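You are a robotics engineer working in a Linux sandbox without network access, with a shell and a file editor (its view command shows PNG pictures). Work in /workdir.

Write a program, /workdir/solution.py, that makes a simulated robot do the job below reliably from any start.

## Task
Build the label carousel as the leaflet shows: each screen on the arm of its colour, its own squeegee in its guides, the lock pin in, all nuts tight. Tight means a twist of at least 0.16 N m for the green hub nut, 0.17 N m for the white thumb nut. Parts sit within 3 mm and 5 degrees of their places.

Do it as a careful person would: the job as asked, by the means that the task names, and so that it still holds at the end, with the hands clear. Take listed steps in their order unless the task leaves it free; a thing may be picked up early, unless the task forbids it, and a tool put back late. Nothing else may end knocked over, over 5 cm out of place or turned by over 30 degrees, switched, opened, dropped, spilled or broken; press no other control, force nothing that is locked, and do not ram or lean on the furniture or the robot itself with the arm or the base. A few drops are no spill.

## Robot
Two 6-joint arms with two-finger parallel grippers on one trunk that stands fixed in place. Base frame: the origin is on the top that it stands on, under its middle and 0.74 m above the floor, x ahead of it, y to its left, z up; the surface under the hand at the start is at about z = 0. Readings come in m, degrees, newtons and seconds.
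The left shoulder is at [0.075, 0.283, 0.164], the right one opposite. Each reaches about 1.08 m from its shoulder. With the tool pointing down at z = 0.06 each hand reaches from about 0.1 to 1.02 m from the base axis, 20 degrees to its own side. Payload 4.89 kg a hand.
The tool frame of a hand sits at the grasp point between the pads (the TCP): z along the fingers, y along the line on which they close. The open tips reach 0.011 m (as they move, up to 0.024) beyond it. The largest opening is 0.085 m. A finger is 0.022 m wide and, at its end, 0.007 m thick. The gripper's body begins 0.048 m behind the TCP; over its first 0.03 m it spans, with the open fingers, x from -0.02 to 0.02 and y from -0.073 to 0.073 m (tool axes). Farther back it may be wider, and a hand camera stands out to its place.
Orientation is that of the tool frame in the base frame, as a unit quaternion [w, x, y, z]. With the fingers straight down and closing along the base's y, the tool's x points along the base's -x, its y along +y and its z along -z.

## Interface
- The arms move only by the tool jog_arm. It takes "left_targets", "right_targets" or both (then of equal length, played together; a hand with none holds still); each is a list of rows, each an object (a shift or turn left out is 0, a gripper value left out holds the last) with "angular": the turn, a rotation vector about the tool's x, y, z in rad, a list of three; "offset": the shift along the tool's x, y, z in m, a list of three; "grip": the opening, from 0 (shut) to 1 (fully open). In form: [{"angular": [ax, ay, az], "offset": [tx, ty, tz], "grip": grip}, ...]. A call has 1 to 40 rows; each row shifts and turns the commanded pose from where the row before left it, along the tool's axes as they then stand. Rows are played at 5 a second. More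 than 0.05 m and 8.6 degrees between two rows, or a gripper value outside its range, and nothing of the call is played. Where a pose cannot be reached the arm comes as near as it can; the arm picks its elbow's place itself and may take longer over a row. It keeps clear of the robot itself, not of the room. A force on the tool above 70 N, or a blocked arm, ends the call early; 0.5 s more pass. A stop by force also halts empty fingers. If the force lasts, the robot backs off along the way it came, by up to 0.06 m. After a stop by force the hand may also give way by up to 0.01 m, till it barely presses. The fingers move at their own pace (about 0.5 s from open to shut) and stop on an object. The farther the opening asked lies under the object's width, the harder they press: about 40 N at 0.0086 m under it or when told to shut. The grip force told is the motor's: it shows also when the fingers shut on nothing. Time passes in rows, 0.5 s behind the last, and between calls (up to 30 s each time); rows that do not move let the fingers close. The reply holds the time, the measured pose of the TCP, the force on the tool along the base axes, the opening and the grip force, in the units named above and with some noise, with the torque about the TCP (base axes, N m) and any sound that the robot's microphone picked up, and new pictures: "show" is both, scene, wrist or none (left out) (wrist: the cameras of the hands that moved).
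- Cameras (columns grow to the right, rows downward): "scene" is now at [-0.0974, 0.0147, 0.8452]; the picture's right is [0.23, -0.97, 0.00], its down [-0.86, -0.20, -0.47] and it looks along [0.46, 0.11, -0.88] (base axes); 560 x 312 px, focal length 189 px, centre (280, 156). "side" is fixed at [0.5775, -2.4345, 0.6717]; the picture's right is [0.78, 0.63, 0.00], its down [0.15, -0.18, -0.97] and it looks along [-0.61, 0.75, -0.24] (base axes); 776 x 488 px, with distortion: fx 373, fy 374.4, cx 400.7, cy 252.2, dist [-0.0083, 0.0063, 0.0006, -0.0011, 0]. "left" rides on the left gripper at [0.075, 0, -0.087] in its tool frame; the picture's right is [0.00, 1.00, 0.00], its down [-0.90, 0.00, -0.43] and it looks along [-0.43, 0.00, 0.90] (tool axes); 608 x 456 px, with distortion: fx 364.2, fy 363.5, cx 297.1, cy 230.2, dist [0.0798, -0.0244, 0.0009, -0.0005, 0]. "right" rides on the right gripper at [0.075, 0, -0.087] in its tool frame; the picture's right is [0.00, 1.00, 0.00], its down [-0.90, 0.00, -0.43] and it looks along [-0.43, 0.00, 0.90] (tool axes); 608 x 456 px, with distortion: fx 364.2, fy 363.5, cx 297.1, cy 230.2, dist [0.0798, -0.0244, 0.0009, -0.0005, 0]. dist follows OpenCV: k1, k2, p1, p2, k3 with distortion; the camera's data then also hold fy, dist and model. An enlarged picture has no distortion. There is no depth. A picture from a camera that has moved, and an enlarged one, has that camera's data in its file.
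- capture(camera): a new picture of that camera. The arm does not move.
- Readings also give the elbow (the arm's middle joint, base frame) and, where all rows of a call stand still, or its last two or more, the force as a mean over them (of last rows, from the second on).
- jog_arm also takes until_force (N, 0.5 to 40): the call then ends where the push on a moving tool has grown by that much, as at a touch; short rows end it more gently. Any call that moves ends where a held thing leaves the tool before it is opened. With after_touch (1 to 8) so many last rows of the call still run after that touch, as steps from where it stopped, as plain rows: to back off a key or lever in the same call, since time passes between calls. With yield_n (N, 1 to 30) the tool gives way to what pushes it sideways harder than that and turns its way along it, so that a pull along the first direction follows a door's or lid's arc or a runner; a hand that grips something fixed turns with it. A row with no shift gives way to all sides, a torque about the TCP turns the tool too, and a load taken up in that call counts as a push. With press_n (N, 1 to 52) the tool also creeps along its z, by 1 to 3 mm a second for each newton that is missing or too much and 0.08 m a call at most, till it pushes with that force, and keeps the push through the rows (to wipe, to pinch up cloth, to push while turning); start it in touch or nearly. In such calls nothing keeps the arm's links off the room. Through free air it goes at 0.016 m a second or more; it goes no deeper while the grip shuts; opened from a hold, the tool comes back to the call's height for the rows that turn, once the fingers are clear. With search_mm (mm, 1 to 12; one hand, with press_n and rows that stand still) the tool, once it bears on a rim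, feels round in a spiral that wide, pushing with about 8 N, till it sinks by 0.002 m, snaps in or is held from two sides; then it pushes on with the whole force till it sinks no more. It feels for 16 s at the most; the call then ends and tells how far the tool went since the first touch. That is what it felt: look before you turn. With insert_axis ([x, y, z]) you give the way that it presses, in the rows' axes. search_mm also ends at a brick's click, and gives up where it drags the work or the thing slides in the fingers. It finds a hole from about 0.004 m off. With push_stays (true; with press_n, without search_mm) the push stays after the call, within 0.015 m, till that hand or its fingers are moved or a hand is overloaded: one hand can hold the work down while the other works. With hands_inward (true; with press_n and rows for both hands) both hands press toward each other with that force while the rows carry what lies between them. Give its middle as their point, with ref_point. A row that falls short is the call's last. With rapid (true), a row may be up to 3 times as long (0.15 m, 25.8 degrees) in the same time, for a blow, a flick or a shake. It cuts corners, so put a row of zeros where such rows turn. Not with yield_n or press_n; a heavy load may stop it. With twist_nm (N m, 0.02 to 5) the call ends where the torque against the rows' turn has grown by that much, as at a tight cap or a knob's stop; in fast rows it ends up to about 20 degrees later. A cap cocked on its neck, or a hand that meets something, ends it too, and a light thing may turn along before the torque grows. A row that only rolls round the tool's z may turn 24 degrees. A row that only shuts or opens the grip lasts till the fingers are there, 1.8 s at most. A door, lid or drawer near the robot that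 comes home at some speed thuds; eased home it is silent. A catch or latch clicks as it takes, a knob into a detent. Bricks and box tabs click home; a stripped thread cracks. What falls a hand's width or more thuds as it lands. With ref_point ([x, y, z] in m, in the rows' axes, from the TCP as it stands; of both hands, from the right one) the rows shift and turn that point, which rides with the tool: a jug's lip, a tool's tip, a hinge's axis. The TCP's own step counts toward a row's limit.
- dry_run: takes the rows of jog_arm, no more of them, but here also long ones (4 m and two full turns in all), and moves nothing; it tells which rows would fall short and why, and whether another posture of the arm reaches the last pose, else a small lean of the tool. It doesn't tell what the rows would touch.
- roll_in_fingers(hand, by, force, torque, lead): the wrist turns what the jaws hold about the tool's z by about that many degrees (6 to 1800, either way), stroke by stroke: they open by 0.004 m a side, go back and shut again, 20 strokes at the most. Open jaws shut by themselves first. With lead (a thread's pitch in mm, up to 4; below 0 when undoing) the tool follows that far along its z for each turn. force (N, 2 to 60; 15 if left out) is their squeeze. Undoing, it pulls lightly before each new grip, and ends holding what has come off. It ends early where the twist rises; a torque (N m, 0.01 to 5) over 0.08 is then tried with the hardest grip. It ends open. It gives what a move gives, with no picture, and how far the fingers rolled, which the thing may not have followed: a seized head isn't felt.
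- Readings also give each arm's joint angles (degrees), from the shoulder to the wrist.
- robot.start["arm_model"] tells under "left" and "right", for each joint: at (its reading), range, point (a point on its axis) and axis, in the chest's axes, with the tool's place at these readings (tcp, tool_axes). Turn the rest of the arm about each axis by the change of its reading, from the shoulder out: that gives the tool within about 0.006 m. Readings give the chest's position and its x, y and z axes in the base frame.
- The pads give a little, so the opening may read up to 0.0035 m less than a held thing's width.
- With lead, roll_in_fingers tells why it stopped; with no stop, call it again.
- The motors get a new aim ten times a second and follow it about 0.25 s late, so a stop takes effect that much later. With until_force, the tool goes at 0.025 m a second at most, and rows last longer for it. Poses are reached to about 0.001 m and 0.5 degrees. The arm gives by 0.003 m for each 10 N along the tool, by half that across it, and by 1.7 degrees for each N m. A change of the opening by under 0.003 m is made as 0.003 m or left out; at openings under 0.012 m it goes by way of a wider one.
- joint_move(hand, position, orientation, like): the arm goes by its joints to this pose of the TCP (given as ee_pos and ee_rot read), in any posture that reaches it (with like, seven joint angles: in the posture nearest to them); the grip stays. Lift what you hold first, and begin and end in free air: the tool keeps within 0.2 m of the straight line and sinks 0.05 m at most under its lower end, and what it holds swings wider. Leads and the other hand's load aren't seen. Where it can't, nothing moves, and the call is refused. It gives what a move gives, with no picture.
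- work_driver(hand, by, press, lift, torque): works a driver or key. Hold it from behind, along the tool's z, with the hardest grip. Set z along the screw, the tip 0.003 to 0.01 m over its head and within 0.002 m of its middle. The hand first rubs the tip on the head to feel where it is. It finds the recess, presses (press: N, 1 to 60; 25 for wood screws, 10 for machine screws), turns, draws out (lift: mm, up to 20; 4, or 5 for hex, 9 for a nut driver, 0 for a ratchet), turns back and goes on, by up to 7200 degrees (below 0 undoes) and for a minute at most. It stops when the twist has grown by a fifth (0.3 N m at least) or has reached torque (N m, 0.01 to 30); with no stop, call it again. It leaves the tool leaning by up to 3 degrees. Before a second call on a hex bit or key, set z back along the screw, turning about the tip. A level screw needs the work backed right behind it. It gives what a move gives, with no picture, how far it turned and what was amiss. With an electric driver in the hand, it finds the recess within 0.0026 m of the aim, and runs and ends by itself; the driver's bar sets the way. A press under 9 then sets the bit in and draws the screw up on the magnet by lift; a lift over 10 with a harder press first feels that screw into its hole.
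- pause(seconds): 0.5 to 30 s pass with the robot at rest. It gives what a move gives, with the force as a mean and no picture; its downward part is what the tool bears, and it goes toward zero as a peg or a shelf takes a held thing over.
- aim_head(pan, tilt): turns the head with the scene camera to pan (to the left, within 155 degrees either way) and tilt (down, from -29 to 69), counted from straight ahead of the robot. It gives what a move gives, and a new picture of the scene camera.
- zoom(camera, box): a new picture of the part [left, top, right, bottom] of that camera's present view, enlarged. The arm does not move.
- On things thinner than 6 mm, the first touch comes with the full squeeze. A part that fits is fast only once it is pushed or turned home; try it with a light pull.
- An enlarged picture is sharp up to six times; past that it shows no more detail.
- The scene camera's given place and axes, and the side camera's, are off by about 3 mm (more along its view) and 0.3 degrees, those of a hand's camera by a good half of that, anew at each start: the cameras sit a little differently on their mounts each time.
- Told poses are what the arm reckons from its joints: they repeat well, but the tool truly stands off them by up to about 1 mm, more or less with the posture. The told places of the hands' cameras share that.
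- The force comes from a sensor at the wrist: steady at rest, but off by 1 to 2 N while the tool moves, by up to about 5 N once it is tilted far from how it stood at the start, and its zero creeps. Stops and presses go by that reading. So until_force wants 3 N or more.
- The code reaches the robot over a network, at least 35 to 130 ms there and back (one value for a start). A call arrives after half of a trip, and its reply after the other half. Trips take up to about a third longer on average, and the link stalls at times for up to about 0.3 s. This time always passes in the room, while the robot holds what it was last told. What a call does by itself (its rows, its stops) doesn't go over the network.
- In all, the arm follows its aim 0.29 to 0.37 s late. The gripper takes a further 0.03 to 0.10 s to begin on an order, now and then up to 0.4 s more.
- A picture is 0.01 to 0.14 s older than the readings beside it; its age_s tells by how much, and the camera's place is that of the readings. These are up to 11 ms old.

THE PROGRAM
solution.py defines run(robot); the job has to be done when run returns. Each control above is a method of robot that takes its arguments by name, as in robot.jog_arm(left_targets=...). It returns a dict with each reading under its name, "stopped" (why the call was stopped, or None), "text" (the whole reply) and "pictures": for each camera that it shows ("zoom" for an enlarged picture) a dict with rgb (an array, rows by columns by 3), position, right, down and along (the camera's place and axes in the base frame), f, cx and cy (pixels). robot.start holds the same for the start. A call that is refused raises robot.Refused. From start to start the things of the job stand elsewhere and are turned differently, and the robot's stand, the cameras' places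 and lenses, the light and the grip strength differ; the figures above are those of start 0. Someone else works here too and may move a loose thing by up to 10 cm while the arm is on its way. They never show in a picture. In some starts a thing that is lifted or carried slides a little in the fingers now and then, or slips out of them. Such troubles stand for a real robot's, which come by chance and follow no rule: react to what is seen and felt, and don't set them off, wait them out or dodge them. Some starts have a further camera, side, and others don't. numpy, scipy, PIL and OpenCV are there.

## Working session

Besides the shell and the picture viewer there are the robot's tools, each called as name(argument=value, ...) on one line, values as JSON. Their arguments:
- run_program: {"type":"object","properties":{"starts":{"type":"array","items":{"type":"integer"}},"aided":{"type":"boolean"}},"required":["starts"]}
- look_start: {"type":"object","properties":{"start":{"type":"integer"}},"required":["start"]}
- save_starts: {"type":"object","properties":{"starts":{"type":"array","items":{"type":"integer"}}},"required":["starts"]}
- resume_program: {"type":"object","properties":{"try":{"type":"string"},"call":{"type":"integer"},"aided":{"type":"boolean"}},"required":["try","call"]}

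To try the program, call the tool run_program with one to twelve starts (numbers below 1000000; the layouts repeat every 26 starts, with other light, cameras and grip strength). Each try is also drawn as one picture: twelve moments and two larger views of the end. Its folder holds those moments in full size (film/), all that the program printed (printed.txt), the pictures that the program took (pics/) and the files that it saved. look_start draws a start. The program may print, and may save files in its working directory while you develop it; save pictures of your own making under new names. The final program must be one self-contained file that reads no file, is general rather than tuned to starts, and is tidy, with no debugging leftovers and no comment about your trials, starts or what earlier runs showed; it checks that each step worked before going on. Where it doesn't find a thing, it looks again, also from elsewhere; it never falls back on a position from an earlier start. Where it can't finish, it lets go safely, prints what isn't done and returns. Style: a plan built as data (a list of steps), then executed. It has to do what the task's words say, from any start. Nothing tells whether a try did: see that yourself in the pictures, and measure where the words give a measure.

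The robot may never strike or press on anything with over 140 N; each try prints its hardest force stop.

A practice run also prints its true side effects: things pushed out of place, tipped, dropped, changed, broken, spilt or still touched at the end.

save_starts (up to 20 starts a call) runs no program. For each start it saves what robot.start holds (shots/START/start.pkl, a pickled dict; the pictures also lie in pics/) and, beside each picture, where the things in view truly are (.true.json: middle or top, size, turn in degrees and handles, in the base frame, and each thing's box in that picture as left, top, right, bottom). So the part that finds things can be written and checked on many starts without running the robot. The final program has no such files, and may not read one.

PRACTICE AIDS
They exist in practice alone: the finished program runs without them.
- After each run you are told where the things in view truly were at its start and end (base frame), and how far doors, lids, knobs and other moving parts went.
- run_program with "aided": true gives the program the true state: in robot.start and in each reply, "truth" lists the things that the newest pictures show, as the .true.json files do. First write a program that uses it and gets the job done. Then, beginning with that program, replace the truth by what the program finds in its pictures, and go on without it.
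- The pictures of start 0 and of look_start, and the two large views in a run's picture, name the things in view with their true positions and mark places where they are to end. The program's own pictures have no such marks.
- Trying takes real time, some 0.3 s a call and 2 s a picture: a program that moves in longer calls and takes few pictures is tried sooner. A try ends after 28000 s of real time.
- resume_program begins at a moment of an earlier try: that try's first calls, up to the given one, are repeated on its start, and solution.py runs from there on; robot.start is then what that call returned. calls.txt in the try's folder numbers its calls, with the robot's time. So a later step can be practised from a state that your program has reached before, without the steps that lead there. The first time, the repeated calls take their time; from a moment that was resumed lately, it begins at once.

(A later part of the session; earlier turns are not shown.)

View /tmp/m.png

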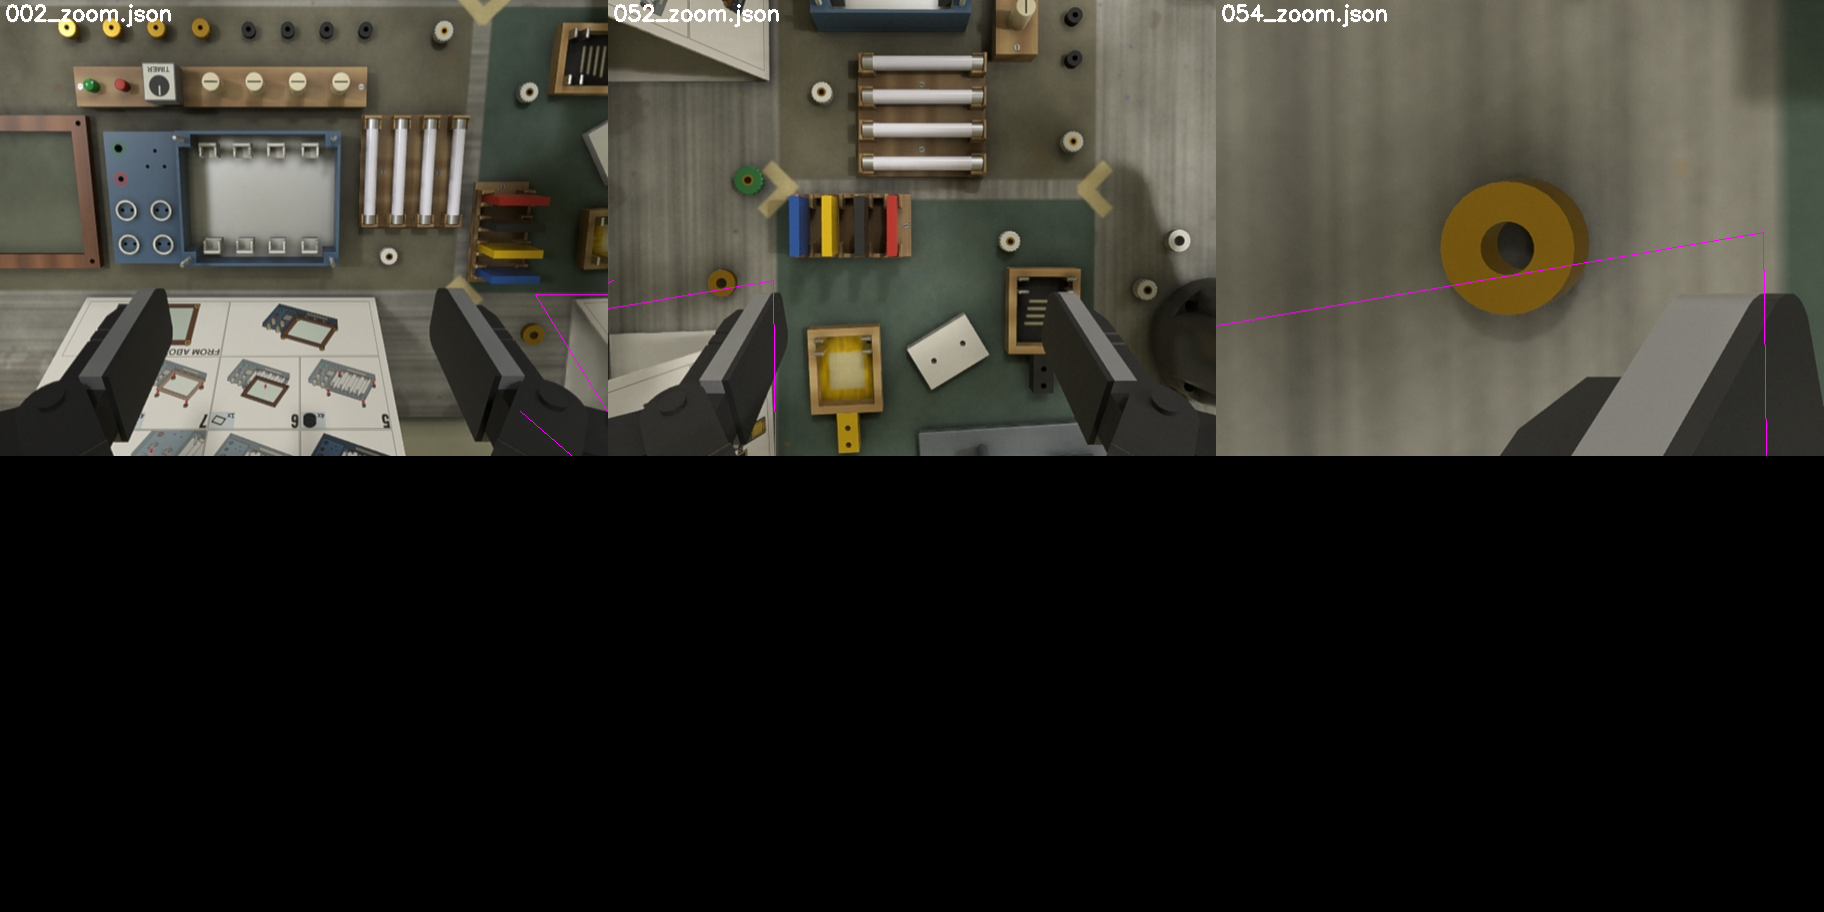

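```bash
cd /workdir && wc -l src/*.py dev/*.py && cat src/00_head.py src/10_shapes.py src/15_kit.py
```

```text
   101 src/00_head.py
   144 src/10_shapes.py
    99 src/15_kit.py
   241 src/20_arm.py
   156 src/30_vision.py
    91 src/35_find.py
   137 src/40_hands.py
   265 src/50_scene.py
   134 src/60_ways.py
   120 src/65_carry.py
   257 src/70_job.py
    32 src/90_plan.py
    53 dev/base.py
     4 dev/build.py
    72 dev/dims.py
     4 dev/ed.py
    10 dev/kin0.py
     4 dev/lib.py
    87 dev/log.py
    24 dev/map.py
     7 dev/mont.py
    11 dev/plan_lib.py
     3 dev/r1.py
     7 dev/r2.py
    18 dev/rect.py
     8 dev/replay.py
    13 dev/t1.py
    23 dev/t2.py
    21 dev/t3.py
    13 dev/t4.py
     6 dev/t5.py
    43 dev/t6.py
    22 dev/t7.py
    26 dev/t8.py
    18 dev/truth.py
    28 dev/x.py
  2302 total
"""Build the label carousel from its kit with two arms and their hand cameras.

Parts are described as a few boxes and cylinders.  The same description serves to
find them in pictures, to measure them by their edges, and to plan moves round them.
The job itself is the list PLAN near the end of the file.
"""
import itertools
import re
from collections import Counter, namedtuple
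from copy import copy
from dataclasses import dataclass

import cv2
import numpy as np
from scipy import fft, ndimage
from scipy.spatial.transform import Rotation

MM = 1e-3
DEG = np.pi / 180
UP = np.array([0.0, 0.0, 1.0])


class Trouble(Exception):
    """A step did not go as it should; it may be tried again."""


# ---------------------------------------------------------------- poses (4 x 4 matrices)

def shift(x=0.0, y=0.0, z=0.0):
    pose = np.eye(4)
    pose[:3, 3] = x, y, z
    return pose


def turn(axis, angle):
    """Rotation about the x, y or z axis."""
    i, j = {"x": (1, 2), "y": (2, 0), "z": (0, 1)}[axis]
    pose = np.eye(4)
    pose[i, i] = pose[j, j] = np.cos(angle)
    pose[j, i] = np.sin(angle)
    pose[i, j] = -pose[j, i]
    return pose


def flat(x, y, yaw=0.0, z=0.0):
    """Pose of something that stands level."""
    return shift(x, y, z) @ turn("z", yaw)


def twist(six):
    """Pose from a shift and a rotation vector."""
    pose = shift(*six[:3])
    pose[:3, :3] = Rotation.from_rotvec(six[3:]).as_matrix()
    return pose


def untwist(pose):
    return np.r_[pose[:3, 3], Rotation.from_matrix(pose[:3, :3]).as_rotvec()]


def inverse(pose):
    back = np.eye(4)
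    back[:3, :3] = pose[:3, :3].T
    back[:3, 3] = -pose[:3, :3].T @ pose[:3, 3]
    return back


def apply(pose, points):
    return np.asarray(points) @ pose[:3, :3].T + pose[:3, 3]


def yaw_of(pose):
    return np.arctan2(pose[1, 0], pose[0, 0])


def lean_of(pose):
    """Angle between a pose's z axis and the vertical, upward."""
    return np.arccos(np.clip(pose[2, 2], -1, 1))


def wrap(angle):
    return (angle + np.pi) % (2 * np.pi) - np.pi


def norm(vectors):
    return np.sqrt(np.einsum("...i,...i", vectors, vectors))


def unit(vectors):
    return vectors / np.maximum(norm(vectors), 1e-12)[..., None]


def raised(pose, height):
    return shift(z=height) @ pose


def apart(a, b):
    """Level distance between two poses."""
    return float(norm(a[:2, 3] - b[:2, 3]))


# ---------------------------------------------------------------- shapes

Solid = namedtuple("Solid", "round centre half colour trust")


def box(x0, x1, y0, y1, z0, z1, colour=None, trust=1.0):
    """A box, in mm.  One without height is a mark on a face; trust weighs its edges."""
    low, high = np.array([x0, y0, z0]) * MM, np.array([x1, y1, z1]) * MM
    return Solid(False, (low + high) / 2, np.abs(high - low) / 2, colour, trust)


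def disc(x, y, radius, z0, z1, colour=None, trust=1.0):
    """An upright cylinder, in mm.  One without height is a mark or the mouth of a hole."""
    centre = np.array([x, y, (z0 + z1) / 2]) * MM
    return Solid(True, centre, np.array([radius, radius, (z1 - z0) / 2]) * MM, colour, trust)


def quarter_turned(solid, quarters):
    """The solid after so many quarter turns about the z axis."""
    rotation = turn("z", quarters * np.pi / 2)[:3, :3].round()
    return solid._replace(centre=rotation @ solid.centre, half=np.abs(rotation @ solid.half))


def rim(solid, height, spacing):
    """Points, tangents and outward normals round a solid at one height."""
    if solid.round:
        count = max(20, int(2 * np.pi * solid.half[0] / spacing))
        angle = (np.arange(count) + 0.5) * 2 * np.pi / count
        out = np.c_[np.cos(angle), np.sin(angle), np.zeros(count)]
        points = out * solid.half[0]
    else:
        points, out = [], []
        for i, sign in itertools.product((0, 1), (-1, 1)):
            count = max(2, int(2 * solid.half[1 - i] / spacing))
            side = np.zeros((count, 3))
            side[:, 1 - i] = ((np.arange(count) + 0.5) / count * 2 - 1) * solid.half[1 - i]
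            side[:, i] = sign * solid.half[i]
            points.append(side)
            out.append(np.tile(np.eye(3)[i] * sign, (count, 1)))
        points, out = np.vstack(points), np.vstack(out)
    return points + [*solid.centre[:2], height], np.cross(UP, out), out


class Shape:
    """A rigid thing made of solids, in its own frame."""

    def __init__(self, solids, spacing=1.5 * MM):
        self.solids, self.spacing = solids, spacing
        self.bodies = [s for s in solids if s.half[2] > 0]
        self.centres = np.array([s.centre for s in self.bodies])
        self.halves = np.array([s.half for s in self.bodies])
        self.rounds = np.array([s.round for s in self.bodies])
        self.low = (self.centres - self.halves).min(0)
        self.high = (self.centres + self.halves).max(0)
        self.middle = (self.low + self.high) / 2
        self.radius = float(norm(self.high - self.middle))
        self.corners = np.array(list(itertools.product(*zip(self.low, self.high))))
        self.paint = {}  # for each colour, points on the top faces that show it
        for number, solid in enumerate(solids):
            if solid.colour:
                earlier = self.paint.get(solid.colour, np.zeros((0, 3)))
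                self.paint[solid.colour] = np.vstack([earlier, self._open_face(solid, solids[number + 1:])])

    @staticmethod
    def _open_face(solid, others):
        """Points on a solid's top that none of the others stands on."""
        grid = np.array(list(itertools.product(np.linspace(-0.9, 0.9, 11), np.linspace(-0.9, 0.9, 11), [1])))
        points = solid.centre + solid.half * (grid[norm(grid[:, :2]) < 0.92] if solid.round else grid)
        for other in others:
            if abs(other.centre[2] - other.half[2] - solid.centre[2] - solid.half[2]) < MM:
                gap = np.abs(points - other.centre)[:, :2] / (other.half[:2] + 0.4 * MM)
                points = points[(norm(gap) if other.round else gap.max(1)) > 1]
        return points

    def distances(self, points):
        """Signed distance of each body (first axis) from each point."""
        column = (-1,) + (1,) * (np.ndim(points) - 1)
        x, y, z = (np.abs(points[..., i] - self.centres[:, i].reshape(column)) for i in range(3))
        x[self.rounds] = np.sqrt(x[self.rounds] ** 2 + y[self.rounds] ** 2)
        y[self.rounds] = -1.0
        x, y, z = (offset - half.reshape(column) for offset, half in zip((x, y, z), self.halves.T))
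        outside = np.sqrt(np.maximum(x, 0) ** 2 + np.maximum(y, 0) ** 2 + np.maximum(z, 0) ** 2)
        return outside + np.minimum(np.maximum(np.maximum(x, y), z), 0)

    def distance(self, points):
        return self.distances(points).min(0)

    def hides(self, eye, points, slack=0.3 * MM):
        """Which points lie behind or inside a body, seen from the eye."""
        start = eye - self.centres
        way = (points - eye)[:, None, :] + 1e-12
        half = self.halves - slack
        a, b = (-half - start) / way, (half - start) / way
        near, far = np.minimum(a, b), np.maximum(a, b)
        speed = (way[..., :2] ** 2).sum(-1)
        closest = -(way[..., :2] * start[:, :2]).sum(-1) / speed
        inside = closest ** 2 - ((start[:, :2] ** 2).sum(-1) - half[:, 0] ** 2) / speed
        chord = np.where(inside > 0, np.sqrt(np.abs(inside)), -1.0)
        enter = np.where(self.rounds, closest - chord, near[..., :2].max(-1))
        leave = np.where(self.rounds, closest + chord, far[..., :2].min(-1))
        enter, leave = np.maximum(enter, near[..., 2]), np.minimum(leave, far[..., 2])
        return ((enter < leave) & (enter < 1) & (leave > 0)).any(-1)

    def edges(self, eye):
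        """Rows of point, tangent, trust and solid number for the edges seen from the eye."""
        rows = []
        for number, s in enumerate(self.solids):
            if s.trust == 0:
                continue
            bottom, top = s.centre[2] - s.half[2], s.centre[2] + s.half[2]
            lines = [(*rim(s, top, self.spacing), s.trust)]
            if top > bottom:
                lines.append((*rim(s, bottom, self.spacing), s.trust * 0.3))
                lines += [(*line, s.trust * 0.7) for line in self._uprights(s, eye, bottom, top)]
            for points, tangents, out, trust in lines:
                free = ~self._buried(s, points + 0.3 * MM * (out - UP))
                rows.append(np.c_[points, tangents, np.tile([trust, number], (len(points), 1))][free])
        rows = np.vstack(rows)
        return rows[~self.hides(eye, rows[:, :3])]

    def _uprights(self, solid, eye, bottom, top):
        """The vertical edges of a box, or the outline of a cylinder's wall."""
        if solid.round:
            toward = eye[:2] - solid.centre[:2]
            if norm(toward) < 1.5 * solid.half[0]:
                return
            bearing, spread = np.arctan2(*toward[::-1]), np.arccos(solid.half[0] / norm(toward))
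            outs = [(np.cos(bearing + s), np.sin(bearing + s), 0) for s in (-spread, spread)]
        else:
            outs = [(x, y, 0) for x in (-1, 1) for y in (-1, 1)]
        count = max(2, int((top - bottom) / self.spacing))
        heights = bottom + (np.arange(count) + 0.5) / count * (top - bottom)
        for out in np.array(outs):
            foot = solid.centre * [1, 1, 0] + out * solid.half
            yield foot + heights[:, None] * UP, np.tile(UP, (count, 1)), out

    def _buried(self, solid, points):
        """Which points lie in another body of the solid's colour, so that no edge shows."""
        alike = np.array([b is not solid and b.colour == solid.colour for b in self.bodies])
        if solid.half[2] == 0 or not alike.any():
            return np.zeros(len(points), bool)
        return self.distances(points)[alike].min(0) < 0


# ---------------------------------------------------------------- the kit

# A place for the pads: its point on the resting part, the lowest the tips may go and the width (in mm),
# the hand's heading and its leans from the vertical (in degrees), and how much it is disliked.
Grip = namedtuple("Grip", "x y floor width heading leans cost", defaults=(0, (0, 12, 24, 36), 0.0))
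SPARE = 1.0  # a grip that is disliked this much serves only to get a part out of an awkward place
# A way to lie on the bench: the part's pose over a level frame, the height at which it is
# searched for, how many turns look the same (0: all) and where it can be gripped.
Rest = namedtuple("Rest", "pose level symmetry grips")
Kind = namedtuple("Kind", "shape symmetry rests")


def spare(x, y, floor, width, heading=0):
    return Grip(x, y, floor, width, heading, (0, 15, 30, 43, 55), SPARE)


def upright(solids, level, symmetry, grips, spacing=1.5):
    return Kind(Shape(solids, spacing * MM), symmetry, [Rest(np.eye(4), level * MM, symmetry, grips)])


def washer(radius, colour):
    solids = [disc(0, 0, radius, 0, 8, colour), disc(0, 0, 6.4, 8, 8)]
    grips = [Grip(0, 0, 1.5, 2 * radius, 0, (0, 12, 24)), spare(0, 0, 1.5, 2 * radius)]
    return upright(solids, 8, 0, grips, spacing=1)


def knurled_nut(radius, neck, insert, bore, colour):
    solids = [disc(0, 0, neck, 0, 5, colour, 0.3), disc(0, 0, radius - 0.3, 5, 14.1, colour, 0.3),
              disc(0, 0, insert, 15, 15, "brass", 2), disc(0, 0, bore, 15, 15, "dark", 2)]
    return upright(solids, 15, 0, [Grip(0, 0, 4.5, 2 * radius), spare(0, 0, 2, 2 * radius)], spacing=1)


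def screen(colour):
    """A screen, with its origin where the spindle will be."""
    solids = [box(31, 78, -12, 12, 0, 16, colour), box(78, 178, -42, 42, 0, 16, "wood"),
              disc(40, 0, 3.35, 16, 16, trust=2), disc(60, 0, 3.35, 16, 16, trust=2),
              box(87, 169, -33, 33, 16, 16)]
    solids += [box(x - 1.5, x + 1.5, side * 22, side * 33, 16, 27, trust=0.3)
               for x in (153.2, 167.8) for side in (-1, 1)]
    grips = [Grip(x, 0, 3, 24, 0, cost=cost) for x, cost in ((63, 0), (55, 0.2), (46, 0.5))]
    return upright(solids, 16, 1, grips + [spare(x, 0, 3, 24) for x in (42, 62)], spacing=2)


def squeegee(colour):
    solids = [box(-5, 5, -31.5, 31.5, 10, 54, colour), box(-2.5, 2.5, -31.5, 31.5, 0, 10, trust=0)]
    return upright(solids, 54, 2, [Grip(0, 0, 38, 10, 90)])


COLOURS = ("yellow", "red", "blue", "black")  # the rotor's arms, a quarter turn apart
LOCK = 25.5  # x and y of the lock pin's hole, in the rotor and in the base

BASE = upright(
    [box(-50, 172, -50, 50, 0, 9, "slate", 0.4), box(98, 158, -13, 13, 9, 45.5, "slate", 0.4),
     disc(0, 0, 15, 9, 46, "slate"), disc(0, 0, 6, 46, 79.5), disc(0, 0, 4, 79.5, 93, trust=0.5),
     disc(0, 0, 3, 94.5, 94.5), disc(LOCK, LOCK, 7, 9, 53, "slate"), disc(LOCK, LOCK, 3.4, 53, 53, trust=2),
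     disc(108, 0, 3, 45.5, 53), disc(148, 0, 3, 45.5, 53)],
    9, 1, [Grip(110, 0, 20, 26, 0)], spacing=2)
ROTOR = upright(
    [disc(0, 0, 48, 0, 8, "metal", 0.4), disc(0, 0, 12, 8, 20, "metal"), disc(0, 0, 6.25, 20, 20, trust=2),
     disc(LOCK, LOCK, 3.45, 8, 8, "dark", 2)]
    + [quarter_turned(solid, k) for k, colour in enumerate(COLOURS) for solid in (
        box(30, 77, -15, 15, 0, 8, "metal"), box(15, 30, -9, 9, 8, 8, colour), box(66, 75, -13, 13, 8, 8, colour),
        disc(40, 0, 3, 8, 24, trust=0.4), disc(60, 0, 3, 8, 33, trust=0.4))],
    8, 1, [Grip(0, 0, 9.5, 23, 22.5 + 45 * k, (0, 12, 24)) for k in range(4)], spacing=2)
PLATEN = upright([box(-40, 40, -28, 28, 0, 12, "white"), disc(-20, 0, 3.5, 12, 12, trust=2),
                  disc(20, 0, 3.5, 12, 12, trust=2)],
                 12, 2, [Grip(0, 0, 2, 56), spare(0, 0, 2, 80, 90), *(spare(x, 0, 2, 56) for x in (-26, 0, 26))])
PIN = Kind(
    Shape([disc(0, 0, 5, 4, 9, "orange", 0), disc(0, 0, 7, 0, 16, trust=0.5), disc(0, 0, 7, 0, 0, trust=1.5),
           disc(0, 0, 6, 16, 17, trust=0.5), disc(0, 0, 3, -17, 0, trust=0.6), disc(0, 0, 1.9, -19, -17, trust=0),
           disc(0, 0, 1.9, -19, -19)], MM),
    0, [Rest(shift(z=7 * MM) @ turn("y", -np.pi / 2), 7 * MM, 1,
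             [Grip(-12, 0, 1.5, 14, 0, (0, 24, 45, 54)), *(spare(x, 0, 1.5, 14) for x in (-19, -9, 1)),
              *(spare(1, y, 1.5, 36, 90) for y in (-6, 0, 6))])])
KINDS = {"base": BASE, "rotor": ROTOR, "platen": PLATEN, "lock pin": PIN,
         "bearing ring": washer(16, "brass"), "collar": washer(13, "white"),
         "hub nut": knurled_nut(17, 9, 6.4, 4.25, "green"), "thumb nut": knurled_nut(12, 8, 5.4, 3.25, "white"),
         **{f"{colour} screen": screen(colour) for colour in COLOURS},
         **{f"{colour} squeegee": squeegee(colour) for colour in COLOURS}}

# The work place, in the frame of the squeegee rack, which is screwed to the bench.
SLOTS = (-51, -17, 17, 51)
RACK = upright([box(x - 5, x + 5, -31.5, 31.5, 28, 60, colour)
                for x, colour in zip(SLOTS, ("red", "black", "yellow", "blue"))], 60, 1, [])
BENCH = (-557 * MM, 290 * MM), (-200 * MM, 600 * MM)  # x and y range in which parts can lie
MAT = (-430 * MM, 90 * MM), (-60 * MM, 540 * MM)  # and in which they may be laid down
TABLE = Shape([box(-1500, 1500, -1500, 1500, -100, 0)])
CLUTTER = Shape([box(-1500, 1500, -1500, 1500, -100, 40)])  # loose parts anywhere stay below this
WALLS = Shape([box(-1500, 500, 617, 900, -100, 1500), box(303, 600, -1500, 900, -100, 1500),
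               box(-305, -205, 596, 620, 400, 505)])  # left wall, front wall, light switch
FIXTURES = [Shape([solid]) for solid in (
    box(-72, 72, -36, 36, 0, 28),  # the rack
    box(-126, -74, 374, 398, 0, 18),  # the pin's stand
    box(-161, -7, -198, -55, 0, 30),  # the neighbouring kit: tubes, starters, feet, box
    box(-220, -166, -600, -192, 0, 60), box(-274, -250, -600, -178, 0, 28), box(-145, 45, -750, -218, 0, 60))]
LEAFLET = Shape([box(152 * k / 10, 192, -210, 210, 0, 26.5 * (k + 1)) for k in range(10)])
LEAFLETS = flat(94 * MM, 279 * MM), flat(94 * MM, -376 * MM)
```

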